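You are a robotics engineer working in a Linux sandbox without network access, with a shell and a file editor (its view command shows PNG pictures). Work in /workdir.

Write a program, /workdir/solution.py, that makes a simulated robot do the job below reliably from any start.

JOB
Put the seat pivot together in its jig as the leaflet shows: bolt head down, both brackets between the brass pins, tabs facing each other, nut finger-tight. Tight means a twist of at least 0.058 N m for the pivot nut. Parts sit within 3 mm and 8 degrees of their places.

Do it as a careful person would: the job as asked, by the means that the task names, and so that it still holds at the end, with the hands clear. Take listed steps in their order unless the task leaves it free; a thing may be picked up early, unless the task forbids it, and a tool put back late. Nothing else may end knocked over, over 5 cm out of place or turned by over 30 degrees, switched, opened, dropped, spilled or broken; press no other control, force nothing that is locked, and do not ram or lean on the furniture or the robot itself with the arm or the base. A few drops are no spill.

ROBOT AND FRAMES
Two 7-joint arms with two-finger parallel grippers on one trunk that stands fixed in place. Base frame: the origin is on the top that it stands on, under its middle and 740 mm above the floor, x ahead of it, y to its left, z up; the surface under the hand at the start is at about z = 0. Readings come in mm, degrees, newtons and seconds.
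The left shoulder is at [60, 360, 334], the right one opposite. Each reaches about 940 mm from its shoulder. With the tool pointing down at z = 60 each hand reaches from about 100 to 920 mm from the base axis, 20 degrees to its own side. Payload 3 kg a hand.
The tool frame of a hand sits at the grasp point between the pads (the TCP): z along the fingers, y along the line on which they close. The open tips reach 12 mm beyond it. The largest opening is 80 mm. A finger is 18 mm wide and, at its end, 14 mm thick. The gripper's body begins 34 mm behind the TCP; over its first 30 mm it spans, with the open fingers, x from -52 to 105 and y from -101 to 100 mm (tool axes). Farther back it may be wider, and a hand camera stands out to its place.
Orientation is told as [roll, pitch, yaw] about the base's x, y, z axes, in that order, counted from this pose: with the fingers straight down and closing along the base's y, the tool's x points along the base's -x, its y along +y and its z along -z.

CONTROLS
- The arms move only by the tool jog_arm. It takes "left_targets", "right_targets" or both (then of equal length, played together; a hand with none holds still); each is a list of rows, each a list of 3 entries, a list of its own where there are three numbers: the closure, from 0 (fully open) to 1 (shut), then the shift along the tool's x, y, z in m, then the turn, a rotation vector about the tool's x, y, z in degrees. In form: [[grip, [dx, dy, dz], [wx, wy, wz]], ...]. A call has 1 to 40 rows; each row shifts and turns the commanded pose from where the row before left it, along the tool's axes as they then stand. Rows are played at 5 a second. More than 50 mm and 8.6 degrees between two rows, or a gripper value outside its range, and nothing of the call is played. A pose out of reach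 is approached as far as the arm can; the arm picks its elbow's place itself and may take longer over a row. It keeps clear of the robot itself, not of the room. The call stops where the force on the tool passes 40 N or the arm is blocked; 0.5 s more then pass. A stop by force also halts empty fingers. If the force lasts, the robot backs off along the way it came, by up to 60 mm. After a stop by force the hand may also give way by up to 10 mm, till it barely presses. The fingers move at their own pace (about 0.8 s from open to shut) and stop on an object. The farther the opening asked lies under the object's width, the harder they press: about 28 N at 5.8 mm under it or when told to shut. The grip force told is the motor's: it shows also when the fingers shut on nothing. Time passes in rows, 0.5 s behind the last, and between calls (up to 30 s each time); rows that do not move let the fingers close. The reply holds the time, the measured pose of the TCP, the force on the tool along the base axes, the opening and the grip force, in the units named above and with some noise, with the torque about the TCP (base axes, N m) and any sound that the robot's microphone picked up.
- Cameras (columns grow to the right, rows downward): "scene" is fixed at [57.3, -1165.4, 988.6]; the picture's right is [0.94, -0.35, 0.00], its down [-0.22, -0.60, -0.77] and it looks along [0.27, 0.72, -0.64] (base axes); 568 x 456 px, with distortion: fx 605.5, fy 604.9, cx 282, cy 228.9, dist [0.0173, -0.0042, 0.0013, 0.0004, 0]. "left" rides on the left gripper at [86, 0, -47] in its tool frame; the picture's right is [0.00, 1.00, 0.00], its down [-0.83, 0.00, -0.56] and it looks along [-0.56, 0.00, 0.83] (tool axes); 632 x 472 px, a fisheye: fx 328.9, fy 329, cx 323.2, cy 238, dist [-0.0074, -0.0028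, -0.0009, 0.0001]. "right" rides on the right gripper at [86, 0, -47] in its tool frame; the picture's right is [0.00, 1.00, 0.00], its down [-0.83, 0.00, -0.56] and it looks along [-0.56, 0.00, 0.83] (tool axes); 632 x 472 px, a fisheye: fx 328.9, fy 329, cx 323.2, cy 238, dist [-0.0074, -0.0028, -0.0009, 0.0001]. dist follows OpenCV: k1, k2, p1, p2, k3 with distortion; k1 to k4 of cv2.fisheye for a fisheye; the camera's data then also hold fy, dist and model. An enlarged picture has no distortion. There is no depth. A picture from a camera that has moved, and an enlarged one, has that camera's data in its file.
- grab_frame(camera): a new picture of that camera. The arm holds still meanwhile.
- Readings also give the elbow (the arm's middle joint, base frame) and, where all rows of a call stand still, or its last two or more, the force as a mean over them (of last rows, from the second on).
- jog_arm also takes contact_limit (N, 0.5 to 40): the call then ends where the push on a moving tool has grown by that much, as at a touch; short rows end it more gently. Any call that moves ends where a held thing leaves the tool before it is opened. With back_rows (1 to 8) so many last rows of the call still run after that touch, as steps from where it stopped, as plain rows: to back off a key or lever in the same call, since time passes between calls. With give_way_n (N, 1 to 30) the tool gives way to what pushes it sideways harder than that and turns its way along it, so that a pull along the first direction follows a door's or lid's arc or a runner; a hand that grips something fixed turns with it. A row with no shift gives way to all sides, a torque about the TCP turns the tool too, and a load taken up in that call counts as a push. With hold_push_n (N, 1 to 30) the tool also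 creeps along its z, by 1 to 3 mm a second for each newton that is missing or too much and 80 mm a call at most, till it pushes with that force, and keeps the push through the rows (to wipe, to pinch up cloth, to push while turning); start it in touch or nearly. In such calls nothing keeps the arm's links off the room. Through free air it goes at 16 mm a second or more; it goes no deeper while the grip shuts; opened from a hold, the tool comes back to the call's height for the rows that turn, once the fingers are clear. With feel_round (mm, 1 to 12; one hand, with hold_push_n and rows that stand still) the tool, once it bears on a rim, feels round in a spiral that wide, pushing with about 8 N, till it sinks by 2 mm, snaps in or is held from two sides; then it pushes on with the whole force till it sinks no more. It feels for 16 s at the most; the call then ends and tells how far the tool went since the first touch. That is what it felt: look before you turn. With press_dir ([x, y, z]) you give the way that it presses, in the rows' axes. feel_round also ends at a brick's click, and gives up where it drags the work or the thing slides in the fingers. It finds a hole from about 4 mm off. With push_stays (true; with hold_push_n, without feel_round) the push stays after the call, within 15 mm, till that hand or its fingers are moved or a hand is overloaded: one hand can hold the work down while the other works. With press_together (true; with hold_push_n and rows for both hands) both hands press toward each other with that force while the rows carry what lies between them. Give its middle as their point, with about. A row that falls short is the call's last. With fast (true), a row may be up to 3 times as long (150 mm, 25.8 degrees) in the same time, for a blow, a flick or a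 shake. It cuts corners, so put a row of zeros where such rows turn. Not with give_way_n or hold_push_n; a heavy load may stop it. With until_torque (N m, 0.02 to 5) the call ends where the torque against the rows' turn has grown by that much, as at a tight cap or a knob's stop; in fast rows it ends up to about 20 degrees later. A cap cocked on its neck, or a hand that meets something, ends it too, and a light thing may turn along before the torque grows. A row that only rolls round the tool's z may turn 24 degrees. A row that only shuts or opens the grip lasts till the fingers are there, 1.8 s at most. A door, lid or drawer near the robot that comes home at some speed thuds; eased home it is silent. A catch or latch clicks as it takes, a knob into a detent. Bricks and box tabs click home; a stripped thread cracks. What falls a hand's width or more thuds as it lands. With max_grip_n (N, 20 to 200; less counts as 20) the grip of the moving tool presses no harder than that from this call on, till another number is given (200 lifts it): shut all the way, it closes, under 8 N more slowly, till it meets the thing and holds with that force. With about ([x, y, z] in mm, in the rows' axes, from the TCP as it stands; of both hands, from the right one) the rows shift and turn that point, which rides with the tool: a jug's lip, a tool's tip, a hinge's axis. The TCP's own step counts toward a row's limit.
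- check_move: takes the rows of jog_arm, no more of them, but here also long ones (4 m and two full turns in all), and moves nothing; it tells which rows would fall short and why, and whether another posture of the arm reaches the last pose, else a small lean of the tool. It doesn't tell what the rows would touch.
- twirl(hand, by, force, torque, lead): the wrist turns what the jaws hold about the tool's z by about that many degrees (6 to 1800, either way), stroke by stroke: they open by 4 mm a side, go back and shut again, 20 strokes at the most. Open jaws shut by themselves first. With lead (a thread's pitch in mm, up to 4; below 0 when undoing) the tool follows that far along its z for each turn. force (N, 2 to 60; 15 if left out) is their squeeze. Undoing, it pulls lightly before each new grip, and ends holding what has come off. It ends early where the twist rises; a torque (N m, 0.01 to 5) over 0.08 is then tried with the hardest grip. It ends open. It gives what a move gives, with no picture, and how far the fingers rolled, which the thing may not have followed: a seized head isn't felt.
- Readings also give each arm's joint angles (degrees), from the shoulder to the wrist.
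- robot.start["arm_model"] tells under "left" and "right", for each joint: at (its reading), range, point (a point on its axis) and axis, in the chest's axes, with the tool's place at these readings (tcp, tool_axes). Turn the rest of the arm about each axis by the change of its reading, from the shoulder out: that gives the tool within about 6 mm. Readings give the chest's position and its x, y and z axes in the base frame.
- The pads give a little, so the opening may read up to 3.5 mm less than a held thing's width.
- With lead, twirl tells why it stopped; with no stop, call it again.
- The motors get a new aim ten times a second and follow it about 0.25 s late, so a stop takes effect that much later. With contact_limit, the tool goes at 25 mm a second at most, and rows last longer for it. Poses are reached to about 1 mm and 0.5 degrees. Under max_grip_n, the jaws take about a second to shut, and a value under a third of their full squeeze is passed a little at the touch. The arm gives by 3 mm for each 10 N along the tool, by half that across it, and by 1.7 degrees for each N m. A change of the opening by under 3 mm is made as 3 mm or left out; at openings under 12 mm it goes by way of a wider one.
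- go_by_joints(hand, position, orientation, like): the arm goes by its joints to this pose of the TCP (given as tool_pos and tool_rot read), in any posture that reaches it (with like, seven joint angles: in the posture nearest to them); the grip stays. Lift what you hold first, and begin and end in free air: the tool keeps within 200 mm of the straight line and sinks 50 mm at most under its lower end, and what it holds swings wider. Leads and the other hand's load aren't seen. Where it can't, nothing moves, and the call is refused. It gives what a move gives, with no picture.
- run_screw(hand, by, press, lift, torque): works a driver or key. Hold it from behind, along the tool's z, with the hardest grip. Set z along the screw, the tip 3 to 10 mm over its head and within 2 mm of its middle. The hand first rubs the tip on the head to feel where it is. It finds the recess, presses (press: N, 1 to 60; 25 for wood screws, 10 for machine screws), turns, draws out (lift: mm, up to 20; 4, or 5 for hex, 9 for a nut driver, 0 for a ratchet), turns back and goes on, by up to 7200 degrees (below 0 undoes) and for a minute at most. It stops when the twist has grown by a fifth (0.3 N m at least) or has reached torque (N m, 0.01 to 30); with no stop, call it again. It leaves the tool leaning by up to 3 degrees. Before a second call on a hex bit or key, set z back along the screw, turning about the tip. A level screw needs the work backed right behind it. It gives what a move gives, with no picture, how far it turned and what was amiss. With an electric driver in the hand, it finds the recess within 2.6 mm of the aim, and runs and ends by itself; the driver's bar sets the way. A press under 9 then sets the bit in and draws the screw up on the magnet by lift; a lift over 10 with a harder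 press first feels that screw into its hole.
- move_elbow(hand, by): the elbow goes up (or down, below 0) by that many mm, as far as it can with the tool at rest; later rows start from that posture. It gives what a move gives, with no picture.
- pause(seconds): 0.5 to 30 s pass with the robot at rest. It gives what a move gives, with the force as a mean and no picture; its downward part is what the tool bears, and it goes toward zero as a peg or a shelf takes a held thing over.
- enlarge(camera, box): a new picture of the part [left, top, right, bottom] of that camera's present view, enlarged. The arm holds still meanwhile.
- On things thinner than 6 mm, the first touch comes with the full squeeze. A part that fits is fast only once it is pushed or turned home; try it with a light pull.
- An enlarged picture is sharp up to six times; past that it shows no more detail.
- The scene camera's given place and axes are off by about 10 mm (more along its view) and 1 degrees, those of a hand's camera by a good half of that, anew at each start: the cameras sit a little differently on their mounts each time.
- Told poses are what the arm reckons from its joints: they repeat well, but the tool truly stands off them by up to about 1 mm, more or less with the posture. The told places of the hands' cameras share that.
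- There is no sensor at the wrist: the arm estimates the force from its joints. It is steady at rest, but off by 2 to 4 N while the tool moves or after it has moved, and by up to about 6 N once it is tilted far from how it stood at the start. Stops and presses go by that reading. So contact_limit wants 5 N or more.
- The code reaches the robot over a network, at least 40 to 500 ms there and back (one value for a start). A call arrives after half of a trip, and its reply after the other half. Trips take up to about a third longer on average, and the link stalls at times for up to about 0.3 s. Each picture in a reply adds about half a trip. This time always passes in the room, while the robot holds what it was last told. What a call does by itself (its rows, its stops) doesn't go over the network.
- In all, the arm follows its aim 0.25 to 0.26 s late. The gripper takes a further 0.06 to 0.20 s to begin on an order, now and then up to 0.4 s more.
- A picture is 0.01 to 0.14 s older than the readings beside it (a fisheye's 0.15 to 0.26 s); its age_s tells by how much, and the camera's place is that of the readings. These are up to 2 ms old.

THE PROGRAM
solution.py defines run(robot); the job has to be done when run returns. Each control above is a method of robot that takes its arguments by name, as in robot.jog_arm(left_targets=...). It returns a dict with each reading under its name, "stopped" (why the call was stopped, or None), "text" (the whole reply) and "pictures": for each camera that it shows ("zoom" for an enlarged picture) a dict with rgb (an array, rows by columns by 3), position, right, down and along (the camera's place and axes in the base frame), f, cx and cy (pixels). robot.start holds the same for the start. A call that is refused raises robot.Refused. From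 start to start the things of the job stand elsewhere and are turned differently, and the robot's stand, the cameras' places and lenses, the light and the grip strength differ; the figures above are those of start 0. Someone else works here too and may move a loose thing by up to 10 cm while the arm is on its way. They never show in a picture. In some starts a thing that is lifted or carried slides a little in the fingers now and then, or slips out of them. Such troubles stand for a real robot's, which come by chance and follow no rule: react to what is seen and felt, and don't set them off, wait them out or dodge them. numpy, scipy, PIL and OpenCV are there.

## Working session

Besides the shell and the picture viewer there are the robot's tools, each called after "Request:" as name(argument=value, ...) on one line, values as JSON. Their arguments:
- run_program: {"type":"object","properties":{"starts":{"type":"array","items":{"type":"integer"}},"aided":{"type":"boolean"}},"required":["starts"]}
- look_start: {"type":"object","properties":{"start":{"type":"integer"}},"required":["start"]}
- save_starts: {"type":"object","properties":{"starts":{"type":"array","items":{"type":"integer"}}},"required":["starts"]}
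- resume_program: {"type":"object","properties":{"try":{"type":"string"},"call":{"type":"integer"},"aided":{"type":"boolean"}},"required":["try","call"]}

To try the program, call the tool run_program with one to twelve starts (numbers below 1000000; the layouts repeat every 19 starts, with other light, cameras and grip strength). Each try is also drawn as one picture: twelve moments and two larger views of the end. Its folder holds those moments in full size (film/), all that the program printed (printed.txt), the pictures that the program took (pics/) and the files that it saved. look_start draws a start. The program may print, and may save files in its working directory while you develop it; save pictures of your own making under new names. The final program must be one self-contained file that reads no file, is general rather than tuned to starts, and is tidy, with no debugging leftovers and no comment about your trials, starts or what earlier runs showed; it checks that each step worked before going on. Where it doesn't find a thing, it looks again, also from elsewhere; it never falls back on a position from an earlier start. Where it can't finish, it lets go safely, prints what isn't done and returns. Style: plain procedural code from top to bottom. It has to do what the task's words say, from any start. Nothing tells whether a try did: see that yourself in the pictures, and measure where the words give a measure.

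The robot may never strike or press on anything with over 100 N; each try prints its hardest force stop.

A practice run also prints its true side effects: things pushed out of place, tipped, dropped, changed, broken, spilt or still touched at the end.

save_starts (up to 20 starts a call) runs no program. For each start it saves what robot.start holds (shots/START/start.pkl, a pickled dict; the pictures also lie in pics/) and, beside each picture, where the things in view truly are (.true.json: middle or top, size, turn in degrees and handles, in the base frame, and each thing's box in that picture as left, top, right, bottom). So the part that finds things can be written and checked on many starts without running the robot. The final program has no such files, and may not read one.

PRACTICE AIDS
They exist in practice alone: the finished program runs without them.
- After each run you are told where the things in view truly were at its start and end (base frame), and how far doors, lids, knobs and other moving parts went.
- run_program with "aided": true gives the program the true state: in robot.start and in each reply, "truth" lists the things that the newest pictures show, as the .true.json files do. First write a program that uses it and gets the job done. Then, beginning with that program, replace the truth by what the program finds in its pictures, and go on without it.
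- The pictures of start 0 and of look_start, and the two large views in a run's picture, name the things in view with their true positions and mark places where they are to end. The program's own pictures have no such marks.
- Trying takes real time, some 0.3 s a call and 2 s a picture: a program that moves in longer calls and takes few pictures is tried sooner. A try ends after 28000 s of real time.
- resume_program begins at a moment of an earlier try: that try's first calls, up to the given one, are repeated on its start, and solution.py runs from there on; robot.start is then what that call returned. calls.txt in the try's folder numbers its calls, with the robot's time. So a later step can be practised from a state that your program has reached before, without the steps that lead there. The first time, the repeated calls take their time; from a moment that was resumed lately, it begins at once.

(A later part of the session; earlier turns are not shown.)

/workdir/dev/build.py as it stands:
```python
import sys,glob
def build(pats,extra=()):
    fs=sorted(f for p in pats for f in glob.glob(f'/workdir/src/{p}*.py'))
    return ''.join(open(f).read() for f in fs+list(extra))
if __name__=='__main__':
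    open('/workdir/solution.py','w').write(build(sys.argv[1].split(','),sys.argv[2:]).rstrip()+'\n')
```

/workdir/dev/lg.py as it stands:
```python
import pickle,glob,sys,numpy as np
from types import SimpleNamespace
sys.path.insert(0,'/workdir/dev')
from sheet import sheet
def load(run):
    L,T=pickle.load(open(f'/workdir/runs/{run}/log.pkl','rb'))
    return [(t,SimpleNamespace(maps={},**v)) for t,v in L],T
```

```bash
cd /workdir && cat src/60_job*
```

```text
# ---------------------------------------------------------------- picking up

def press(hand, goal, step, limit=6.0):
    """Move slowly to goal. Returns whether something was met on the way."""
    return bool(play(hand, rows_through(hand, [goal], step) + still(hand), contact_limit=limit))


def look_before_grasp(hand, thing):
    """Measure the part once more from just above it. Returns the change of its pose."""
    kind, pose = thing.kind, thing.pose
    middle = middle_of(kind, pose)
    if is_large(kind, pose):
        view, slack = close_up(hand, middle, 70), (1.5, 1.5, 0.7, 0.5, 0.5, 1)
    else:
        view, slack = close_up(hand, middle, 36 if kind == "tube" else 22), (2, 2, 0.3, 0, 0, 3)
    blockers = near_to(obstacles([thing]), np.array([middle, camera_of(view)[:3, 3]]), 50)
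    support, thing.pose = match(view, kind, [pose], shift(*middle), 5, slack, blockers)
    note("before grasp", kind, support, middle_of(kind, thing.pose) - middle, view=view, items=[(kind, thing.pose)])
    if support < 0.42:
        forget(thing)
        state.lost_at = middle
        raise Setback("the %s is no longer where it was" % kind)
    return thing.pose @ inverse(pose)


def holding(hand):
    held = state.held[hand]
    return held.width - 5 < state.reading[hand + "_finger_gap"] < held.width + 2.5


def check_grip(hand):
    if not holding(hand):
        raise Setback("the fingers do not hold the %s" % state.held[hand].kind)


def look_at_held(hand):
    """Measure how the part sits between the fingers."""
    check_grip(hand)
    held, tool = state.held[hand], tool_pose(hand)
    kind, pose = held.kind, tool @ held.pose
    pinch = tool @ shift(*held.pinch)
    if kind == "bolt":
        middle, radius = carry(pose, (0, 0, -40)), 62
    else:
        middle, radius = middle_of(kind, pose), {"tube": 36}.get(kind, 70 if kind in BRACKETS else 22)
    views = [close_up(hand, middle, radius)]
    rolls = (0, 6, -6, 12, -12, 20, -20) if kind in BRACKETS else (0,)
    poses = [pinch @ turn(x=roll) @ turn(y=angle) @ inverse(pinch) @ pose
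             for roll in rolls for angle in sorted(range(-12, 13, 2), key=abs)]
    support, pose = match(views[0], kind, poses, facing_plane(views[0], middle), 7,
                          (2, 0.5, 2, 2, 4, 2), about=pinch)
    if kind == "bolt" and not is_lying(held.taken_from):
        head = carry(pose, (0, 0, 3 - BOLT_LENGTH))
        views.append(close_up(hand, head, 16))
        poses = [pose @ turn(z=yaw) for yaw in range(-30, 30, 3)]
        pose = search(views[1:], kind, poses, 1.5, 0.25, plane=facing_plane(views[1], head), blockers=[])[0][1]
        support, pose = refine(views, kind, pose, (0.5, 0.5, 1, 0.3, 0.3, 3), 0.4, wobble=0)
    elif kind in BRACKETS:
        views.append(close_up(hand, pose[:3, 3], 24))
        support, pose = refine(views, kind, pose, (1, 1, 1, 1, 1, 1), 0.4, wobble=0)
    change = inverse(tool @ held.pose) @ pose
    note("held", kind, support, change[:3, 3], twist_of(change), state.reading[hand + "_finger_gap"], view=views[-1], items=[(kind, pose)])
    if support < 0.35:
        raise Setback("the %s cannot be made out between the fingers" % kind)
    held.pose = inverse(tool) @ pose


def pick_up(thing, plan):
    """Grasp the part as planned, lift it and see how it is held."""
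    kind, hand, poses, width = thing.kind, plan.hand, plan.poses, plan.width
    set_opening(hand, plan.opening)
    travel(hand, *poses)
    play(hand, still(hand))
    grasp = look_before_grasp(hand, thing) @ poses[1]
    glide(hand, backed_off(grasp, 30), length=15)
    for distance, step in ((8, 5), (3, 2.5), (0, 1.5)):
        if press(hand, backed_off(grasp, distance), step) and distance:
            raise Setback("the fingers met something above the %s" % kind)
    note("at grasp", (inverse(grasp) @ tool_pose(hand))[:3, 3])
    tool = tool_pose(hand)
    state.grip[hand] = 1.0
    play(hand, still(hand, 3))
    pose = inverse(tool) @ thing.pose
    points = carry(pose, skin(SOLIDS[kind], 2))
    pinched = points[(np.abs(points - (0, 0, 1)) < (9, width, 11)).all(1)]
    middle = (pinched.min(0) + pinched.max(0)) / 2
    forget(thing)
    state.held[hand] = SimpleNamespace(kind=kind, width=width, pinch=middle * (1, 0, 1),
                                       pose=shift(y=-middle[1]) @ pose, taken_at=tool,
                                       taken_from=thing.pose)
    check_grip(hand)
    glide(hand, shift(z=45) @ tool, length=9)
    look_at_held(hand)


# ---------------------------------------------------------------- putting in place

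FIRM = 30.0
TIGHT = 0.12
PITCH = 1.25


def nearest_alike(kind, seat, pose):
    """Of the poses in which the part sits in its seat, the one that is nearest to pose."""
    if kind in BRACKETS:
        return seat
    period = 60 if kind == "bolt" else 1
    flips = (0, 180) if kind in ("washer", "spacer", "tube") else (0,)
    return min((seat @ turn(z=yaw) @ turn(x=flip) for yaw in range(0, 360, period) for flip in flips),
               key=lambda each: np.linalg.norm(twist_of(inverse(each) @ pose)))


def leaning_to(tip):
    """The motion that takes the upright stack to one whose bolt points to tip."""
    foot = the("jig").pose @ shift(z=POCKET_FLOOR + 3)
    axis = unit(carry(inverse(foot), tip))
    return foot @ turn(*np.degrees(np.cross(UP, axis))) @ inverse(foot)


def carried_by(hand):
    held = state.held[hand]
    return [] if held is None else placed(tool_pose(hand) @ held.pose, SOLIDS[held.kind])


def look_at_jig(hand):
    """Measure the jig as this hand now sees it, and move the fitted parts' poses with it."""
    jig = the("jig")
    view = close_up(hand, carry(jig.pose, (18, 8, 45)), 85)
    support, pose = refine([view], "jig", jig.pose, (1.5, 1.5, 1, 0, 0, 0.15), 1.2,
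                           carried_by(hand) + fitted_solids())
    note("jig", support, pose[:3, 3], yaw_of(pose), view=view, items=[("jig", pose)])
    if support < 0.35:
        raise Setback("the jig cannot be made out")
    if not fitted_solids():
        view = close_up(hand, carry(pose, (0, 0, PLATE_TOP)), 18)
        support, pose = refine([view], "jig", pose, (0.3, 0.3, 0, 0, 0, 0), 0.4, carried_by(hand))
        note("pocket", support, pose[:3, 3], view=view, items=[("jig", pose)])
    change = pose @ inverse(jig.pose)
    for thing in state.things:
        if thing.fitted or thing is jig:
            thing.pose = change @ thing.pose


def look_at_tip(hand):
    """Measure where the fitted bolt's tip is; the bolt may lean in its pocket."""
    upright, blockers = seat_of("bolt"), carried_by(hand) + solids_of("jig")
    stack = fitted_solids()[len(SOLIDS["bolt"]):]
    view = close_up(hand, upright[:3, 3] - 4 * UP, 22)
    lean = leaning_to(bolt_at(view, upright, 12, blockers + stack)[1][:3, 3])
    support, pose = refine([view], "bolt", lean @ upright, (0.5, 0.5, 0.4, 0, 0, 0), 0.4,
                           blockers + placed(lean, stack))
    note("tip", support, pose[:3, 3] - upright[:3, 3], view=view, items=[("bolt", pose)])
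    if support < 0.35:
        raise Setback("the bolt's tip cannot be made out")
    return pose[:3, 3]


def lookout(hand, hover):
    """A pose beside hover from which the held part does not hide where it is to go."""
    held = state.held[hand]
    heights = (PLATE_TOP,) if held.kind == "bolt" else (POCKET_FLOOR + BOLT_LENGTH - 8, PIN_TOP)
    goal = carry(the("jig").pose, [(x, y, z) for x, y in arc((0, 0), 6, 0, 315, 8) for z in heights])
    carried = placed(held.pose, SOLIDS[held.kind]) + fingers(held.width)
    pins = placed(the("jig").pose, SOLIDS["jig"][-2:])
    points = hand_points(hand, 8)
    options = []
    for radius in (0, 8, 16, 26, 38):
        for offset in arc((0, 0), radius, 0, 330, 12):
            tool = shift(*offset) @ hover
            covered = hidden(placed(tool, carried) + pins, carry(tool, CAMERA_PLACE), goal, -1.5)
            options.append((covered.mean() + radius / 400, tool))
    for _, tool in sorted(options, key=lambda option: option[0]):
        if hand_room(points, steps(hover, tool, 8, 8), obstacles()) > 4:
            return tool
    return hover


def aim_at_seat(hand, hover):
    """From above the jig: the tool's poses for the part to meet the bolt, and to be seated."""
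    held = state.held[hand]
    glide(hand, lookout(hand, hover), length=20)
    look_at_held(hand)
    look_at_jig(hand)
    seat = nearest_alike(held.kind, seat_of(held.kind), tool_pose(hand) @ held.pose)
    seated = seat @ inverse(held.pose)
    entry = shift(z=entry_height(held.kind)) @ seated
    if held.kind == "nut":
        entry = leaning_to(look_at_tip(hand)) @ entry
    elif held.kind != "bolt":
        entry = shift(*look_at_tip(hand)[:2] - seat[:2, 3]) @ entry
    return entry, seated


def height_over(hand, pose):
    return tool_pose(hand)[2, 3] - pose[2, 3]


def feel_way_in(hand, entry):
    """Lower the held part to its entry and a little beyond. Returns whether it went in."""
    held = state.held[hand]
    rim_level = (entry @ held.pose)[2, 3]
    for height, step, limit in ((9, 4, 6), (4.5, 2, 6), (1.5, 1.2, 6), (-6, 1.0, 10)):
        if press(hand, shift(z=height) @ entry, step, limit):
            break
    note("went to", height, tool_pose(hand)[:3, 3] - entry[:3, 3], state.reading[hand + "_wrist_force"])
    if held.kind != "tube":
        look_at_held(hand)
    depth = rim_level - (tool_pose(hand) @ held.pose)[2, 3]
    note("depth", depth)
    if held.kind == "tube" and depth > -1.5 or held.kind == "spacer" and 1.2 < depth < 3:
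        # A ring that binds must be pushed on: drawing it back would lift the bolt.
        for limit in (FIRM, FIRM + 8):
            press(hand, shift(z=-14) @ entry, 1.5, limit)
            note("pushed", tool_pose(hand)[:3, 3] - entry[:3, 3], state.reading[hand + "_wrist_force"])
            if height_over(hand, entry) < -4:
                break
        return height_over(hand, entry) < -1.5
    return depth > 2.5


def let_go(hand):
    held = state.held[hand]
    set_opening(hand, held.width + 8)
    state.held[hand] = None


def slide_home(hand, hover, drop):
    """Bring the held part into its pocket or onto the bolt, and down to where it is let go."""
    kind = state.held[hand].kind
    limit = FIRM if kind == "tube" else 10
    for offset in [(0, 0), (0, 0)] + list(arc((0, 0), 0.6, 0, 300, 6)):
        entry, seated = aim_at_seat(hand, hover)
        glide(hand, shift(z=HOVER - 4) @ entry)
        if feel_way_in(hand, shift(*offset) @ entry):
            if height_over(hand, seated) > drop + 4:
                press(hand, shift(z=drop + 3) @ seated, 4, limit)
            press(hand, shift(z=drop or -1.5) @ seated, 1.0, limit)
            note("seated", drop, tool_pose(hand)[:3, 3] - seated[:3, 3], state.reading[hand + "_wrist_force"])
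            check_grip(hand)
            return entry
        print("The %s did not go in; aiming anew" % kind)
        glide(hand, shift(z=HOVER) @ entry, length=6)
    raise Setback("the %s does not go in" % kind)


def screw_on(hand, hover):
    """Set the held nut on the bolt's tip and turn it until it is tight."""
    entry, seated = aim_at_seat(hand, hover)
    glide(hand, shift(z=HOVER - 4) @ entry)
    press(hand, shift(z=4) @ entry, 2)
    press(hand, entry @ shift(z=4), 0.8)
    note("nut at", tool_pose(hand)[:3, 3] - entry[:3, 3], state.reading[hand + "_wrist_force"])
    check_grip(hand)
    state.tight = False
    for _ in range(6):
        reply = command("twirl", hand=hand, by=900, force=15, torque=TIGHT, lead=PITCH)
        note("twirl", reply["stopped"], reply["fingers rolled"], reply["strokes"], tool_pose(hand)[:3, 3] - seated[:3, 3], twist_of(inverse(entry) @ tool_pose(hand)))
        reached = "torque asked for" in (reply["stopped"] or "")
        state.tight = reached and abs(reply["fingers rolled"]) < 30
        if state.tight or height_over(hand, seated) < -3:
            break
    return entry


def height_on_bolt(view, thing):
    """Find a fitted part along the bolt. Returns the support and its height above its seat."""
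    kind, seat = thing.kind, thing.pose
    others = solids_of("jig") + [solid for other in state.things if other.fitted
                                 and other is not thing for solid in placed(other.pose, SOLIDS[other.kind])]
    if kind == "bolt":
        support, pose = bolt_at(view, seat, 3, others)
        height = np.linalg.norm((pose - seat)[:3, 3])
    else:
        top = POCKET_FLOOR + BOLT_LENGTH - seat[2, 3]
        turns = [turn(z=yaw) for yaw in range(0, 60, 10)] if kind == "nut" else [turn()]
        if kind in BRACKETS:
            turns = [turn(z=35) @ turn(y=droop) @ turn(z=-35) for droop in (0, 3, 6, 9)]
        poses = [shift(z=z) @ seat @ each for z in np.arange(0, top, 1.5) for each in turns]
        cell = cell_for(view, seat[:3, 3])
        guesses = search([view], kind, poses, 2, cell, 4, seat, others)
        fits = []
        for guess in [seat] + [pose for _, pose in guesses]:
            guess = shift(*(seat - guess)[:2, 3] / 2) @ guess
            fits.append(refine([view], kind, guess, (0.5, 0.5, 1.5, 1.5, 1.5, 2), 1.2, others))
        support, pose = max(fits, key=lambda fit: fit[0] - 0.002 * fit[1][2, 3])
        height = pose[2, 3] - seat[2, 3]
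    note("on bolt", kind, support, height, (pose - seat)[:2, 3], tilt_of(pose), view=view, items=[(kind, pose)])
    return support, height


def check_seated(hand, thing):
    """Look at the part just let go, from elsewhere if need be. Returns how high it sits."""
    middle = middle_of(thing.kind, thing.pose)
    radius = 70 if thing.kind in BRACKETS else 24 + HEIGHT.get(thing.kind, 0) / 2
    for yaws in (None, (0, 40, -40), (-80, -120, 80, 120)):
        try:
            if yaws:
                go_to_look([hand], middle, 220, 35, yaws, state.things)
            look_at_jig(hand)
            for lift in (0, 45) if thing.pose[2, 3] < 70 else (0,):
                support, height = height_on_bolt(close_up(hand, middle + lift * UP, radius), thing)
                if support > 0.38:
                    return height
        except Setback as setback:
            print("Could not look at the stack:", setback)
    forget(thing)
    state.lost_at = middle
    raise Setback("the %s is not in its place" % thing.kind)


def press_down(hand, thing):
    """Push the top part of the stack home, with a fingertip on each side of the bolt.

    Returns how high above its seat it then is.
    """
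    top = thing.pose[2, 3] + HEIGHT[thing.kind] / 2
    points, ways = hand_skin(12, 3), []
    for yaw in range(0, 360, 30):
        home = pointing_down((*thing.pose[:2, 3], top + 12), yaw)
        if hand_room(points, [shift(z=2) @ home], solids_of("jig", "leaflet")) > 2:
            ways.append((0, [shift(z=PIN_TOP + 55 - top) @ home, home]))
    poses = easiest(hand, ways)[1]
    if poses is None:
        raise Setback("the %s cannot be pressed down" % thing.kind)
    travel(hand, *poses)
    set_opening(hand, 12)
    before = the("jig").pose
    look_at_jig(hand)
    home = the("jig").pose @ inverse(before) @ poses[1]
    for limit in (FIRM, FIRM + 8):
        if height_over(hand, home) > 8:
            press(hand, shift(z=5) @ home, 3, limit)
        press(hand, shift(z=-14) @ home, 1.2, limit)
        height = height_over(hand, home)
        note("pressed", tool_pose(hand)[:3, 3] - home[:3, 3], state.reading[hand + "_wrist_force"], state.reading[hand + "_finger_gap"])
        if height < 2.2:
            break
    glide(hand, poses[0], length=12)
    return height


def put_in_place(hand):
    """Carry the held part to the jig, set it on its seat and see that it is there."""
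    held = state.held[hand]
    kind = held.kind
    seats = [seat_of(kind) @ turn(z=yaw) for yaw in range(0, 360, 60)] if kind == "bolt" else None
    poses = easiest(hand, ways_to_put(kind, inverse(held.pose), held.width, 0, seats))[1]
    if poses is None:
        raise Setback("the %s cannot be put in place as it is held" % kind)
    drop = poses[1][2, 3] - poses[0][2, 3] + entry_height(kind) + HOVER
    travel(hand, *poses)
    entry = screw_on(hand, poses[0]) if kind == "nut" else slide_home(hand, poses[0], drop)
    let_go(hand)
    thing = add_thing(kind, seat_of(kind))
    thing.fitted, thing.hand = True, hand
    glide(hand, shift(z=(entry - tool_pose(hand))[2, 3] + HOVER + 10) @ tool_pose(hand), length=12)


def make_sure(thing):
    """See that the part last put in place sits on its seat, and help it there if not."""
    kind, hand = thing.kind, thing.hand
    if kind == "tube":
        press_down(hand, thing)
    height = check_seated(hand, thing)
    if height > 3 and kind != "nut" and thing.pose[2, 3] > 50 and kind != "bolt":
        press_down(hand, thing)


# ---------------------------------------------------------------- the job

TIME_LIMIT = 2000.0


def withdraw(hand):
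    """Raise a hand that stands close to things."""
    tool = tool_pose(hand)
    if hand_room(hand_points(hand, 10), [tool], obstacles() + TABLE, 60) < 30:
        play(hand, rows_through(hand, [backed_off(tool, 45)], 8) + still(hand), contact_limit=15)


def set_down(hand):
    """Set the held part down in a free place."""
    held = state.held[hand]
    withdraw(hand)
    above, down, clear = plan_to_set_down(hand)
    travel(hand, above, down, clear)
    if not press(hand, shift(z=6) @ down, 4):
        press(hand, down, 1.2)
    check_grip(hand)
    note("set down", tool_pose(hand)[:3, 3] - down[:3, 3], (tool_pose(hand) @ held.pose)[:3, 3], tilt_of(tool_pose(hand) @ held.pose), tilt_of(down))
    add_thing(held.kind, tool_pose(hand) @ held.pose)
    let_go(hand)
    glide(hand, clear, length=8)


def set_aside(thing):
    """Move a part that lies awkwardly to the open table."""
    plan = plan_grasp(thing, for_jig=False)
    if plan is None:
        forget(thing)
        state.visits.append((middle_of(thing.kind, thing.pose)[:2], None))
        raise Setback("there is no way to grasp the %s" % thing.kind)
    print("Moving the %s to a better place" % thing.kind)
    pick_up(thing, plan)
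    set_down(plan.hand)


def clear_the_jig():
    """Move the small parts away that the growing stack would hem in."""
    for thing in list(state.things):
        if (thing.kind in SMALL and np.linalg.norm((thing.pose - the("jig").pose)[:2, 3]) < 260
                and hemmed_in_later(thing)):
            seen = inspect(thing.kind, thing.pose)
            if seen is not None:
                set_aside(seen)


def recover():
    """After a setback: empty the hands, and look for a part that has gone astray."""
    for hand in HANDS:
        held = state.held[hand]
        if held is not None:
            play(hand, still(hand, 4))
            if holding(hand):
                set_down(hand)
            else:
                state.lost_at = middle_of(held.kind, tool_pose(hand) @ held.pose)
                let_go(hand)
        withdraw(hand)
    if state.lost_at is not None:
        place, state.lost_at = state.lost_at, None
        look_around(place)


def persist(what, action, *arguments):
    """Carry out an action, in several attempts if need be."""
    for attempt in range(7):
        if state.reading["clock"] > TIME_LIMIT:
            break
        try:
            if attempt:
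                recover()
            return action(*arguments)
        except Setback as setback:
            print("Setback with %s: %s" % (what, setback))
    raise GiveUp("gave up on %s" % what)


def fetch(kind):
    """Pick up the next part so that it can go into the jig, after moving it if it lies badly.

    Returns the hand that holds it.
    """
    for _ in range(4):
        thing = locate(kind)
        plan = plan_grasp(thing, for_jig=True) if right_side_up(kind, thing.pose) else None
        if plan is not None:
            pick_up(thing, plan)
            return plan.hand
        set_aside(thing)
    raise Setback("the %s cannot be grasped so that it fits" % kind)


def fit(step):
    """Fetch the part of this step and put it in place."""
    if steps_done() == step:
        put_in_place(fetch(ORDER[step]))
    make_sure([thing for thing in state.things if thing.fitted][-1])


def finish():
    """Leave the hands empty and clear of the work."""
    for hand in HANDS:
        for action in (set_down, let_go, withdraw, park):
            try:
                if state.held[hand] is not None or action in (withdraw, park):
                    action(hand)
            except (Setback, GiveUp) as setback:
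                print("While clearing the %s hand: %s" % (hand, setback))


def get_bearings():
    """Survey the table, find how the cameras sit, and note where everything is."""
    wide, closer = survey()
    note_fixtures(wide, closer)
    for hand in HANDS:
        calibrate(hand)
    jig = the("jig").pose
    note_fixtures(wide, closer)
    the("jig").pose = jig
    note_parts(closer)


def run(robot):
    begin(robot)
    try:
        persist("finding the jig", get_bearings)
        persist("clearing the jig", clear_the_jig)
        for step, kind in enumerate(ORDER):
            persist("the " + kind, fit, step)
        print("The seat pivot is assembled and its nut is tight." if state.tight
              else "Not done: the nut is not tight.")
    except GiveUp as reason:
        print("Not done (%s). Still to be fitted: %s." % (reason, ", ".join(ORDER[steps_done():])))
    finish()
```

```bash
cd /workdir && cat src/45_find*; cat dev/env.py; cat dev/dbg.py
```

```text
# ---------------------------------------------------------------- finding the parts

ORDER = ["bolt", "lower bracket", "washer", "spacer", "tube", "spacer", "washer",
         "upper bracket", "nut"]
SMALL = ("washer", "spacer", "tube", "nut")
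BRACKETS = ("lower bracket", "upper bracket")
BRACKET_MIDDLE = np.array([42.0, 24.0, 0.0])
ENDS_SWAPPED = (on_strip((LEG + BEND_END) / 2) @ turn(y=180)
                @ inverse(on_strip((LEG + BEND_END) / 2)))
FIXED = ("leaflet", "jig", "board", "rest")
YAWS = (0, 40, -40, 80, -80, 120, -120, 180)


def fitted_solids():
    return [solid for thing in state.things if thing.fitted
            for solid in placed(thing.pose, SOLIDS[thing.kind])]


def level_at(x, y):
    """The height of what a small thing would rest on here."""
    levels = np.array([16.0, 10.0, 8.0])
    probes = np.c_[np.tile((x, y), (3, 1)), levels - 1]
    return levels[distance_to(solids_of("jig", "board", "rest"), probes) < 0].max(initial=0.0)


def resting_poses(kind, level, leaning):
    """Groups of the poses in which a small part may rest on this level, or lean on something."""
    tilts = {"nut": (0, 104, 180), "washer": (0,)}.get(kind, (0, 90))
    if leaning:
        tilts = range(15, 170 if kind == "nut" else 80, 15)
    groups = []
    for tilt in tilts:
        yaws = {0: (0,), 180: (0,), 90: range(0, 360 if leaning else 180, 10)}.get(tilt, range(0, 360, 15))
        spins = range(0, 60, 30 if tilt % 180 else 12) if kind == "nut" else (0,)
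        height = level - carry(turn(y=tilt), skin(SOLIDS[kind], 2))[:, 2].min()
        groups.append([shift(z=height) @ turn(z=yaw) @ turn(y=tilt) @ turn(z=spin)
                       for yaw in yaws for spin in spins])
    return groups


def is_lying(pose):
    return abs(pose[2, 2]) < 0.7


def heading_of(pose):
    """The yaw of a lying part's axis."""
    return np.degrees(np.arctan2(pose[1, 2], pose[0, 2]))


def borrowed(view, kind, pose):
    """The share of a part's edges that, in this view, run along edges of the fixed things."""
    def strokes(edges):
        pixels = pixels_of(view, edges[:, :3])
        return pixels, unit(pixels_of(view, edges[:, :3] + 0.1 * edges[:, 3:6]) - pixels)

    eye = camera_of(view)[:3, 3]
    known = np.vstack([moved_edges(thing.pose, EDGES[thing.kind])
                       for thing in state.things if thing.kind in FIXED or thing.fitted])
    own, own_ways = strokes(facing(moved_edges(pose, EDGES[kind]), eye))
    other, ways = strokes(facing(known, eye))
    gaps = (own[:, None] - other) * np.linalg.norm(eye - pose[:3, 3]) / view.focal[0]
    along = np.abs((gaps * ways).sum(2)) < 5
    across = np.abs((gaps * ways[:, ::-1] * (1, -1)).sum(2)) < 1.2
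    return (along & across & (np.abs(own_ways @ ways.T) > 0.98)).any(1).mean()


def redness(view, kind, pose):
    """How much redder than grey the picture is on the thing's surface."""
    pixels = pixels_of(view, carry(pose, 0.8 * skin(SOLIDS[kind], 4)))
    pixels = pixels[in_frame(view, pixels)].astype(int)
    if not len(pixels):
        return 0.0
    return np.percentile(tone_of(view, 1.0)[pixels[:, 1], pixels[:, 0]] @ (1, -0.5, -0.5), 65)


def sightings_at(views, point, reach, kinds=SMALL, count=1, leaning=False):
    """Which small parts fit the pictures about point: a list of (merit, kind, pose)."""
    eyes = [camera_of(view)[:3, 3] for view in views]
    cell = max(0.25 + 0.25 * len(views), 1.4 * np.linalg.norm(eyes[0] - point) / views[0].focal[0])
    blockers = near_to(solids_of(*FIXED) + fitted_solids(), np.array(eyes + [point]), 30)
    levels = {level_at(*point[:2] + step) for step in arc((0, 0), 12 if leaning else 4, 0, 270, 4)}
    slack = (2, 2, 2, 10, 10, 10) if leaning else (2, 2, 0.5, 0, 0, 6)
    on_rib = np.linalg.norm(carry(inverse(the("board").pose), point)[:2] - RIBS, axis=1).min() < 20
    guesses, found = [], []
    for kind in kinds:
        for poses in [poses for level in levels for poses in resting_poses(kind, level, leaning)]:
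            height = poses[0][2, 3] + (HEIGHT[kind] / 2 if len(poses) == 1 else 0)
            place = eyes[0] + (point - eyes[0]) * (height - eyes[0][2]) / (point[2] - eyes[0][2])
            guesses += [(kind, *guess) for guess in search(
                views, kind, [shift(*place[:2]) @ pose for pose in poses],
                reach + HEIGHT[kind] / 2, cell, count, shift(*place))]
    for kind, score, pose in guesses:
        support, pose = refine(views, kind, pose, slack, 1.5 * cell, blockers, shift(*pose[:3, 3]),
                               rounds=11 if leaning else 7)
        red = redness(views[0], kind, pose)
        wanted = {"tube": red - 0.5, "washer": red - 0.35}.get(kind, 0.25 - red)
        odd = (kind == "nut" and pose[2, 2] < -0.6 or leaning) + (on_rib != (kind == "washer"))
        merit = float(support + score + np.clip(2 * wanted, -0.5, 0) - 0.15 * odd)
        if merit > 0.4 and distance_to(blockers, carry(pose, skin(SOLIDS[kind], 6))).min() > -4:
            found.append((merit - 0.7 * borrowed(views[0], kind, pose), kind, pose))
    return sorted(found, key=lambda sighting: -sighting[0])


def spots(view, middle, reach):
    """Places where a small part may lie, as (strength, point): edges run all ways there."""
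    plane = shift(middle[0], middle[1], 12)
    plan, seen = plan_of(view, plane, reach, 1.0)
    pooled = [cv2.GaussianBlur(np.maximum(layer, 0) * seen, (0, 0), 6)
              for layer in edge_maps(plan, seen)]
    strength = np.sort(pooled, 0)[:7].mean(0)
    red = cv2.GaussianBlur(plan @ np.float32((1, -0.5, -0.5)) * seen, (0, 0), 6)
    strength += 0.05 * np.clip(red - 0.55, 0, 1)
    rows, columns = np.nonzero((strength == cv2.dilate(strength, np.ones((11, 11))))
                               & (strength > 0.06))
    points = carry(plane, np.c_[columns - reach, rows - reach, 0 * rows])
    eye = camera_of(view)[:3, 3]
    clear = ~hidden(screens(), eye, points, -2.5)
    return list(zip(strength[rows, columns][clear], points[clear]))


def screens():
    """Known things that look like small parts, or hide them."""
    solids = FIXTURES + ARM_FEET
    solids += solids_of("leaflet", "bolt", *BRACKETS) + fitted_solids()
    solids += placed(the("jig").pose, SOLIDS["jig"][2:] + [post(0, 0, 8, 10, 17)])
    solids += placed(the("rest").pose, SOLIDS["rest"][1:])
    return solids + placed(the("board").pose, SOLIDS["board"][1:2])


def tilted(pose, leans):
    """A bracket's pose, and the same leaning by each (direction, angle) about its middle."""
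    middle = shift(*BRACKET_MIDDLE)
    return [pose] + [pose @ middle @ turn(z=way) @ turn(x=angle) @ turn(z=-way) @ inverse(middle)
                     for way, angle in leans]


def bracket_at(views, kind, pose, reach, spread):
    """The best fit of a bracket within reach of pose and spread degrees of its yaw."""
    middle = carry(pose, BRACKET_MIDDLE)
    cell = max(1.0, 2.5 * np.linalg.norm(camera_of(views[0])[:3, 3] - middle) / views[0].focal[0])
    leans = [(way, angle) for way in range(0, 360, 45) for angle in (17, 32)]
    level = turn(x=180 * (pose[2, 2] < 0)) @ shift(*-BRACKET_MIDDLE)
    poses = [leaning for yaw in yaw_of(pose) + np.arange(-spread, spread + 1, 4)
             for leaning in tilted(shift(*middle) @ turn(z=yaw) @ level, leans)]
    blockers = solids_of("leaflet") + placed(the("rest").pose, SOLIDS["rest"][1::2])
    fits = [refine(views, kind, guess, (5, 5, 12, 10, 10, 5), 2 * cell, blockers,
                   shift(*carry(guess, BRACKET_MIDDLE)), rounds=14)
            for _, guess in [(0, pose)] + search(views[:1], kind, poses, reach, cell, 4)]
    return max(fits, key=lambda fit: fit[0])


def bracket_sightings(views):
    """Fits of the brackets in pictures from above: a list of (merit, kind, pose)."""
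    leans = [(way, angle) for angle, first in ((22, 0), (36, 22)) for way in range(first, 360, 45)]
    outlines = []
    for view in views:
        plane = shift(view.target[0], view.target[1], 22)
        poses = [leaning for yaw in range(0, 360, 6) for leaning in
                 tilted(plane @ turn(z=yaw) @ shift(*-BRACKET_MIDDLE), leans)]
        outlines += [(score, view, pose) for score, pose in search(
            [view], "strip", poses, 200, 3.0, 40, plane, screens=solids_of("leaflet") + ARM_FEET)]
    found, tried = [], []
    for score, view, pose in sorted(outlines, key=lambda outline: -outline[0]):
        middle = carry(pose, BRACKET_MIDDLE)
        if sum(np.linalg.norm(middle - other) < 40 for other in tried) < 2 and len(tried) < 12:
            tried.append(middle)
            for kind in BRACKETS:
                support, fit = bracket_at([view], kind, pose, 12, 8)
                found.append((support + score, kind, fit))
    return found


def lying_bolt(middle, heading):
    """The pose of a bolt that lies here, on a flat of its head and on what is under it."""
    along, slopes = np.linspace(-49, 49, 11), np.linspace(-0.3, 0.3, 121)
    line = shift(*middle[:2]) @ turn(z=heading)
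    needed = [level_at(*carry(line, (x, 0, 0))[:2]) + (6.5 if x < -45 else 4) for x in along]
    heights = (needed - np.outer(slopes, along)).max(1)
    best = (heights - 4.5 * slopes).argmin()
    return (line @ shift(z=heights[best]) @ turn(y=90 - np.degrees(slopes[best]))
            @ turn(z=30) @ shift(z=50))


def lying_bolt_at(views, pose, reach, spread):
    """The best fit of a lying bolt within reach of pose and spread degrees of its line."""
    middle = middle_of("bolt", pose)
    headings = heading_of(pose) + np.arange(-spread, spread + 1, 1.5)
    poses = [lying_bolt(middle, heading + back) for heading in headings for back in (0, 180)]
    cell, fits = 1.5 * cell_for(views[0], middle), []
    for _, guess in [(0, pose)] + search(views[:1], "bolt", poses, reach, cell, 6):
        for play, start, doubt in ((0.3, 2 * cell, 0), (0.3, cell, 0), (4, 2 * cell, 0.08)):
            middle, heading = middle_of("bolt", guess), heading_of(guess)
            guess = lying_bolt(middle, heading)
            support, guess = refine(views, "bolt", guess, (5, 5, play, 0, play, 3), start, rounds=9,
                                    about=shift(*middle_of("bolt", guess)) @ turn(z=heading))
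            if carry(guess, [(0, 0, 0), (0, 0, -BOLT_LENGTH)])[:, 2].min() > 3:
                fits.append((support - doubt, guess))
    return max(fits + [(0, pose)], key=lambda fit: fit[0])


def grey_bars(view):
    """The places where the picture shows a grey bar as wide and long as the bolt, as
    (strength from 0 to 1, middle, heading)."""
    plane, cell, count = shift(*view.target[:2], 8), 1.6, 150
    plan, seen = plan_of(view, plane, count, cell, solids_of("leaflet") + ARM_FEET)
    plan, strengths = cv2.GaussianBlur(plan, (0, 0), 0.8), []
    grey = seen * np.clip(2 - np.ptp(plan, axis=2) / 0.17, 0, 1)
    for way in arc((0, 0), 1, 0, 177, 60):
        one, other = [plan - cv2.warpAffine(plan, np.c_[np.eye(2), side * way[::-1] * (-1, 1)],
                                            plan.shape[:2]) for side in (-4, 4)]
        contrast = np.maximum(np.minimum(one, other), 0).max(2) ** 2
        line = cv2.line(np.zeros((65, 65), np.float32),
                        *(np.round(32 + end * way).astype(int).tolist() for end in (-31, 31)), 1)
        strengths.append(cv2.filter2D(grey * contrast / (contrast + 0.015), -1, line / line.sum()))
    strength, ways = np.max(strengths, 0), np.argmax(strengths, 0)
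    rows, columns = np.nonzero((strength == cv2.dilate(strength, np.ones((11, 11)))) & (strength > 0.35))
    bars = [(float(strength[y, x]), carry(plane, cell * np.array([x - count, y - count, 0])),
             3.0 * ways[y, x]) for y, x in zip(rows, columns)]
    return sorted(bars, key=lambda bar: -bar[0])[:5]


def standing_bolt_at(view, point):
    """The fit of a bolt that stands with its head about at point: (merit, pose)."""
    eye, level = camera_of(view)[:3, 3], level_at(*point[:2])
    head = eye + (point - eye) * (level + 4 - eye[2]) / (point[2] - eye[2])
    poses = [shift(*head[:2], level + BOLT_LENGTH) @ turn(z=yaw) for yaw in range(0, 60, 15)]
    score, pose = search([view], "bolt", poses, 8, 1.2, plane=shift(*head), screens=screens())[0]
    support, pose = refine([view], "bolt", pose, (2, 2, 1, 0, 0, 6), 2, solids_of("jig"))
    return support + score, pose


def bolt_sightings(views):
    """Where the bolt may be, by pictures from above: a list of (merit, kind, pose)."""
    found = [(0.72, "bolt", the("board").pose @ shift(*CUP, 8 + BOLT_LENGTH))]
    for view in views:
        for _, point in spots(view, view.target, 230):
            merit, pose = standing_bolt_at(view, point)
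            found.append((merit, "bolt", pose))
        for strength, middle, heading in grey_bars(view):
            support, pose = lying_bolt_at([view], lying_bolt(middle, heading), 22, 3)
            found.append((support + 0.6 * strength - borrowed(view, "bolt", pose), "bolt", pose))
    return found


def is_large(kind, pose):
    return kind in BRACKETS or kind == "bolt" and is_lying(pose)


def middle_of(kind, pose):
    if is_large(kind, pose):
        return carry(pose, BRACKET_MIDDLE if kind in BRACKETS else (0, 0, -50))
    return pose[:3, 3]


def loose(kind):
    return [thing for thing in state.things if thing.kind == kind and not thing.fitted]


def still_wanted(kind):
    return ORDER.count(kind) - sum(thing.kind == kind for thing in state.things)


def known_at(kind, pose, spacing):
    """The loose parts of about this size that are known to lie here."""
    return [thing for thing in state.things if not thing.fitted and thing.kind not in FIXED
            and is_large(thing.kind, thing.pose) == is_large(kind, pose) and np.linalg.norm(
                (middle_of(thing.kind, thing.pose) - middle_of(kind, pose))[:2]) < spacing]


def doubt_about(kind, pose):
    """How much it counts against a sighting that close looks showed something else there."""
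    return sum(0.25 if found is None else 0.6 * (found != kind) for place, found in state.visits
               if np.linalg.norm(place - middle_of(kind, pose)[:2]) < 8)


def adopt(sightings, spacing):
    """Note the likeliest of the sightings as parts, as many of each kind as are missing, and
    keep the others as leads."""
    leads = [(merit - doubt_about(kind, pose), kind, pose)
             for merit, kind, pose in sightings if merit > 0.5]
    for merit, kind, pose in sorted(leads, key=lambda lead: -lead[0]):
        if merit > 0.7 and still_wanted(kind) > 0 and not known_at(kind, pose, spacing):
            add_thing(kind, pose)
    state.leads += leads


def note_missing(views):
    """Look in pictures from above for the parts whose places are not known."""
    if still_wanted("bolt") > 0:
        adopt(bolt_sightings(views), 20)
    if any(still_wanted(kind) > 0 for kind in BRACKETS):
        adopt(bracket_sightings(views), 40)
    kinds = [kind for kind in SMALL if still_wanted(kind) > 0]
    small = [(camera_of(view)[:3, 3], sighting) for view in views if kinds
             for _, point in spots(view, view.target, 230)
             for sighting in sightings_at([view], point, 5, kinds)]
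    adopt([sighting for _, sighting in small if sighting[1] == "tube"], 16)
    adopt([(merit, kind, pose) for eye, (merit, kind, pose) in small if kind != "tube"
           and not hidden(solids_of("tube"), eye, pose[None, :3, 3], -2)[0]], 16)


def note_parts(views):
    """Replace what is known of the loose parts by what these pictures from above show."""
    state.things = [thing for thing in state.things
                    if thing.fitted or thing.kind in FIXED + ("bolt",)]
    state.leads = []
    note_missing(views)


def look_around(point):
    """Look for a part that has left its place, round that place."""
    point = point * (1, 1, 0)
    hand = go_to_look(hands_for(point), point, 400, 8, YAWS)[0]
    view = close_up(hand, point, 170)
    note_missing([view])
    note("around", view=view, items=[(thing.kind, thing.pose) for thing in state.things if thing.kind in ORDER])


def take_stock(offset):
    """Look the whole table over for the loose parts."""
    views = []
    for hand, y in STATIONS:
        try:
            go_to_station(hand, 330 + offset, y + offset)
        except Setback as setback:
            print("Leaving out a view of the table:", setback)
            continue
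        views += [close_up(hand, np.array([x, y + offset, 0.0]), 170) for x in (210, 480)]
    note_parts(views)


def hands_for(point):
    """The hands, the better one for this place first: the nearer, unless it is cramped there."""
    reach = {hand: np.linalg.norm((point - shoulder_of(hand))[:2]) for hand in HANDS}
    return sorted(HANDS, key=lambda hand: max(reach[hand], 6 * (400 - reach[hand])))


def inspect_large(kind, pose, here):
    """Measure a bracket or the lying bolt from two sides. Returns (kind, pose), or None."""
    middle = middle_of(kind, pose)
    hand, yaw = go_to_look(hands_for(middle), middle, 220, 22, YAWS, here)
    views = [close_up(hand, middle, 80)]
    if kind == "bolt":
        first = lying_bolt_at(views, pose, 15, 9)[1]
    else:
        first = bracket_at(views, kind, pose, 15, 12)[1]
    go_to_look([hand], middle, 220, 32, yaw + np.array([90, -90, 130, -130, 55, -55, 180]), here)
    views.append(close_up(hand, middle, 80))
    if kind == "bolt":
        fits = [(*lying_bolt_at(views, first, 8, 3), kind)]
    else:
        fits = [(*bracket_at(views, each, guess, 6, 4), each)
                for guess in (first, first @ ENDS_SWAPPED) for each in BRACKETS]
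    support, pose, kind = max(fits, key=lambda fit: fit[0])
    note(kind, [round(fit[0], 2) for fit in fits], pose[:3, 3], tilt_of(pose), view=views[1], items=[(kind, pose)])
    return (kind, pose) if support > 0.42 else None


def inspect_bolt(kind, pose, here):
    """Measure the standing bolt. Returns (kind, pose), or None."""
    hand = go_to_look(hands_for(pose[:3, 3]), pose[:3, 3], 185, 22, YAWS, here)[0]
    view = close_up(hand, carry(pose, (0, 0, -8)), 28)
    support, pose = bolt_at(view, pose, 8)
    note("bolt", support, pose[:3, 3], view=view, items=[(kind, pose)])
    return (kind, pose) if support > 0.45 else None


def small_part_at(views, point, reach):
    """The small part that best fits close views of point, as (merit, kind, pose)."""
    sightings = sightings_at(views, point, reach, count=2) + [(0, "spacer", shift(*point))]
    if sightings[0][0] < 0.9:
        sightings += sightings_at(views, point, reach, leaning=True)
    merit, kind, pose = max(sightings, key=lambda sighting: sighting[0])
    note("small", len(views), [(round(m, 2), k, round(tilt_of(p))) for m, k, p in sorted(sightings, key=lambda s: -s[0])[:3]], pose[:3, 3], view=views[-1], items=[(kind, pose)])
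    return merit, kind, pose


def inspect_small(kind, pose, here):
    """Tell which small part is here, by a second view unless it plainly stands upright.

    Returns (kind, pose), or None.
    """
    middle, radius = pose[:3, 3], 24 + HEIGHT[kind] / 2
    hand, yaw = go_to_look(hands_for(middle), middle, 185, 22, YAWS, here)
    views = [close_up(hand, middle, radius)]
    merit, kind, pose = small_part_at(views, middle, 10)
    if merit > 0.4 and (merit < (0.95 if kind == "washer" else 1.02) or tilt_of(pose) > 5):
        yaws = wrap((heading_of(pose) if is_lying(pose) else yaw + 90)
                    + np.array([0, 180, 30, -30, 210, 150, 60, -60]))
        go_to_look([hand], middle, 185, 38, yaws, here)
        views.append(close_up(hand, pose[:3, 3], radius))
        merit, kind, pose = small_part_at(views, pose[:3, 3], 7)
    return (kind, pose) if merit > 0.68 else None


def inspect(kind, pose):
    """Look closely at a place where a part may lie. Returns the part that is there, if any."""
    middle, here = middle_of(kind, pose)[:2], known_at(kind, pose, 14)
    look = inspect_large if is_large(kind, pose) else inspect_small if kind in SMALL else inspect_bolt
    found = look(kind, pose, here)
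    for thing in here:
        forget(thing)
    state.leads = [lead for lead in state.leads
                   if np.linalg.norm(middle_of(*lead[1:])[:2] - middle) > 10]
    if found is None:
        state.visits.append((middle, None))
        return None
    state.visits.append((middle_of(*found)[:2], found[0]))
    for thing in known_at(*found, 8):
        forget(thing)
    return add_thing(*found)


def facing_plane(view, point):
    """The plane through point that lies square to the camera's line of sight."""
    sight = unit(camera_of(view)[:3, 3] - point)
    side = unit(np.cross(sight, camera_of(view)[:3, 1]))
    plane = shift(*point)
    plane[:3, :3] = np.c_[side, np.cross(sight, side), sight]
    return plane


def bolt_at(view, pose, reach, blockers=()):
    """The fit of the upright bolt's end near pose."""
    return match(view, "bolt", [pose], pose, reach, (2, 2, 0.4, 0, 0, 0), blockers)


def locate(kind):
    """The next loose part of this kind, seen from nearby."""
    for offset in (0, 45, -45, None):
        tried = []
        while len(tried) < 5:
            leads = sorted((lead for lead in state.leads if lead[1] == kind),
                           key=lambda lead: -lead[0])
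            poses = [thing.pose for thing in loose(kind)] + [lead[2] for lead in leads]
            poses = [pose for pose in poses if not any(pose is other for other in tried)]
            if not poses:
                break
            tried.append(poses[0])
            try:
                thing = inspect(kind, poses[0])
                if thing is None and len(tried) == 1:
                    look_around(middle_of(kind, poses[0]))
            except Setback as setback:
                print("Could not look at a %s: %s" % (kind, setback))
                continue
            if thing is not None and thing.kind == kind:
                return thing
        if offset is not None:
            print("Looking for the %s again" % kind)
            take_stock(offset)
    raise Setback("the %s was not found" % kind)


import sys,pickle,time,os
sys.path.insert(0,'/workdir/dev')
from build import build
from lg import *
exec(compile(build(os.environ.get('PARTS','0,1,2,3,4,5,6').split(',')),'<src>','exec'))
np.set_printoptions(precision=1,suppress=True,linewidth=170)
def setup(i):
    begin(SimpleNamespace(start=pickle.load(open(f'/workdir/shots/{i%19}/start.pkl','rb'))))
def survey_log(i): setup(i); return load('%s_start%d'%('006' if i<10 else '007',i))
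def draw(view,items,blockers=(),gamma=0.7):
    im=(255*(view.rgb/255.)**gamma).astype(np.uint8).copy()
    for j,(kind,pose) in enumerate(items):
        e=shown_edges(view,kind,pose,list(blockers))
        for u in pixels_of(view,carry(pose,e[:,:3])): cv2.circle(im,(int(u[0]*16),int(u[1]*16)),16,[(0,255,0),(255,0,255),(255,255,0),(0,255,255)][j%4],-1,cv2.LINE_AA,4)
    return im
def truths(T,name): return [t for t in T if name in t['name']]
def cal_log(run):
    setup(int(run.split('start')[1])); L,T=load(run); m,th=pickle.load(open(f'/workdir/runs/{run}/state.pkl','rb'))
    state.mount=m; state.things=[SimpleNamespace(kind=k,pose=p,fitted=False) for k,p in th if k in SOLIDS]; return L,T
def bright(v,g=0.7): return (255*(v.rgb/255.)**g).astype(np.uint8)
def rough_log(i):
    """survey log with the mounts roughly fitted to the true boards"""
    L,T=survey_log(i); f=f'/workdir/dev/cache/rough{i}.pkl'
    if not os.path.exists(f):
        W=[v for t,v in L if t=='wide']; th=[]
        for h,kind,V in(('left','board',W[:2]),('right','rest',W[2:])):
            t=truths(T,{'rest':'bracket rest'}.get(kind,kind))[0]; p=shift(*t['centre'][:2])@turn(z=t['yaw'])
            q=max([refine([v],kind,search([v],kind,[p],30,2)[0][1],ON_TABLE,3) for v in V],key=lambda r:r[0])[1]
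            state.mount[h]=shift(*V[0].told[:3,:3].T@(p[:3,3]-q[:3,3])); refine(V,kind,p,(.3,.3,0,0,0,.3),4,mount_play=1,rounds=20); th.append((kind,p))
        th+=[('leaflet',find_fixture(W[1:3],"leaflet",270,range(-120,-60,2),0,4)[1]),('jig',find_fixture(W[1:3],'jig',0,range(-100,-80,2),14,3)[1])]
        os.makedirs('/workdir/dev/cache',exist_ok=True); pickle.dump((state.mount,th),open(f,'wb'))
    state.mount,th=pickle.load(open(f,'rb')); state.things=[SimpleNamespace(kind=k,pose=p,fitted=False) for k,p in th]; return L,T
def note(*a): print(*a)
def zooms(L):
    S=[v for t,v in L if t=='survey']
    for j,v in enumerate(S): v.target=np.array([(210,480)[j%2],v.told[1,3],0])
    return S
def restore(path):
    """load a state_<call>.pkl snapshot"""
    import re
    setup(int(re.search(r'start(\d+)',path).group(1))); d=pickle.load(open('/workdir/runs/'+path,'rb'))
    for k,v in d.items(): setattr(state,k,v)
def noted(path):
    """load an annotated view n/NNN.pkl -> view, items"""
    import re
    setup(int(re.search(r'start(\d+)',path).group(1))); v,items,m,th,a=pickle.load(open('/workdir/runs/'+path,'rb'))
    state.mount=m; state.things=[SimpleNamespace(**t) for t in th]; return SimpleNamespace(maps={},**v),items


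import pickle,time,os,traceback,sys
SEEN=set(); LOG=[]; CALLS=[0]; T0=time.time()
np.set_printoptions(precision=2,suppress=True,linewidth=170)
def _fmt(a): return '%.2f'%a if isinstance(a,float) else str(a)
def _draw(view,items):
    im=(255*(view.rgb/255.)**.7).astype(np.uint8).copy()
    for j,(kind,pose) in enumerate(items):
        e=shown_edges(view,kind,pose,[])
        for u in pixels_of(view,carry(pose,e[:,:3])): cv2.circle(im,(int(u[0]*16),int(u[1]*16)),14,[(0,255,0),(255,0,255)][j%2],-1,cv2.LINE_AA,4)
    return im
def note(*a,view=None,items=()):
    tag=''
    if view is not None:
        os.makedirs('n',exist_ok=True); n=len(LOG); LOG.append(1); tag='[%d]'%n
        cv2.imwrite('n/%03d.jpg'%n,_draw(view,items)[...,::-1])
        pickle.dump(({k:x for k,x in vars(view).items() if k!='maps'},items,dict(state.mount),[vars(t) for t in state.things],a),open('n/%03d.pkl'%n,'wb'))
    open('notes.txt','a').write(' '.join(['c%d %.0fs'%(CALLS[0],state.reading['clock']),tag]+[_fmt(x) for x in a])+'\n')
_print=print
NP=[0]
def print(*a):
    note('PRINT',*a); NP[0]+=1
    if NP[0]>16: raise RuntimeError('dev: too many setbacks')
    if str(a[0]).startswith(('Not done','The seat','CRASH')): _print(*a)
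_command=command
def command(name,**a):
    r=_command(name,**a); CALLS[0]+=1
    for t in r.get('truth') or []:
        k=(t['name'],tuple(np.round(t.get('centre',[0])).astype(int)),round(t.get('tilt',0)/5)*5)
        if k not in SEEN: SEEN.add(k); open('truth.txt','a').write('c%d %s %s yaw %.0f tilt %.0f\n'%(CALLS[0],t['name'],[int(x) for x in k[1]],t.get('yaw',0),t.get('tilt',0)))
    if r.get('stopped') and name!='twirl' and 'contact_limit' not in a: note('STOPPED',name,r['stopped'][:90],joints_of('left'),joints_of('right'),a.get('like',''))
    return r
def _snap(tag):
    pickle.dump({k:v for k,v in vars(state).items() if k not in('robot','reading')}|{'start':state.robot.start,'reading':{k:v for k,v in state.reading.items() if k!='pictures'}},open('state_%d.pkl'%CALLS[0],'wb')); note('=====',tag,'cpu %.0f real %.0f'%(time.process_time(),time.time()-T0))
_fit=fit
def fit(step): _snap('fit '+ORDER[step]); return _fit(step)
_clear=clear_the_jig
def clear_the_jig(): _snap('clear'); return _clear()
_put_in_place=put_in_place
def put_in_place(hand): _snap('put '+hand); return _put_in_place(hand)
_run=run
def resume(robot):
    """dev: go on from the snapshot named in /workdir/resume.txt"""
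    f=open('/workdir/resume.txt').read().strip(); d=pickle.load(open('/workdir/runs/'+f,'rb')); CALLS[0]=int(f.split('_')[-1][:-4])
    st=pickle.load(open('/workdir/shots/%d/start.pkl'%(int(f.split('start')[1].split('/')[0])%19),'rb'))
    class R:
        def __getattr__(s,k): return d.get('start',st) if k=='start' else getattr(robot,k)
    state.unreached={h:[] for h in HANDS}; state.lost_at=None; state.bumps=0; state.visits=[]; state.tight=False
    for k,v in d.items(): setattr(state,k,v)
    state.robot=R(); state.reading=robot.start if 'left_tool_pos' in robot.start else state.reading
    if os.path.exists('/workdir/exp.py'): return exec(open('/workdir/exp.py').read(),globals())
    for h in HANDS:
        if state.held[h] is not None:
            try: put_in_place(h); make_sure([t for t in state.things if t.fitted][-1])
            except Setback as e: print(e); recover()
    if not steps_done(): persist('clearing',clear_the_jig)
    for step in range(steps_done(),9): persist(ORDER[step],fit,step)
    finish()
def run(robot):
    try: resume(robot) if robot.start['clock']>1 else _run(robot)
    except Exception: note(traceback.format_exc()[-900:]); _print('CRASH')
    note('END cpu %.0f real %.0f'%(time.process_time(),time.time()-T0))
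import re,json
DROPS=json.load(open('/workdir/drops.json')).get(re.search(r'start(\d+)',os.getcwd()).group(1),[])
_by_joints=by_joints
def by_joints(hand,joints):
    r=_by_joints(hand,joints)
    if r and state.held[hand] is not None and steps_done() in DROPS and tool_pose(hand)[2,3]>100:
        DROPS.remove(steps_done()); way=tool_pose(hand)[:3,:3].T@unit((the('jig').pose-tool_pose(hand))[:3,3]*(1,1,0))*0.02
        state.grip[hand]=1-(state.held[hand].width+14)/80; note('FORCED DROP',state.held[hand].kind,tool_pose(hand)[:3,3])
        play(hand,[[state.grip[hand],way.tolist(),[0,0,0]]]*3); raise Setback('forced drop')
    return r
```

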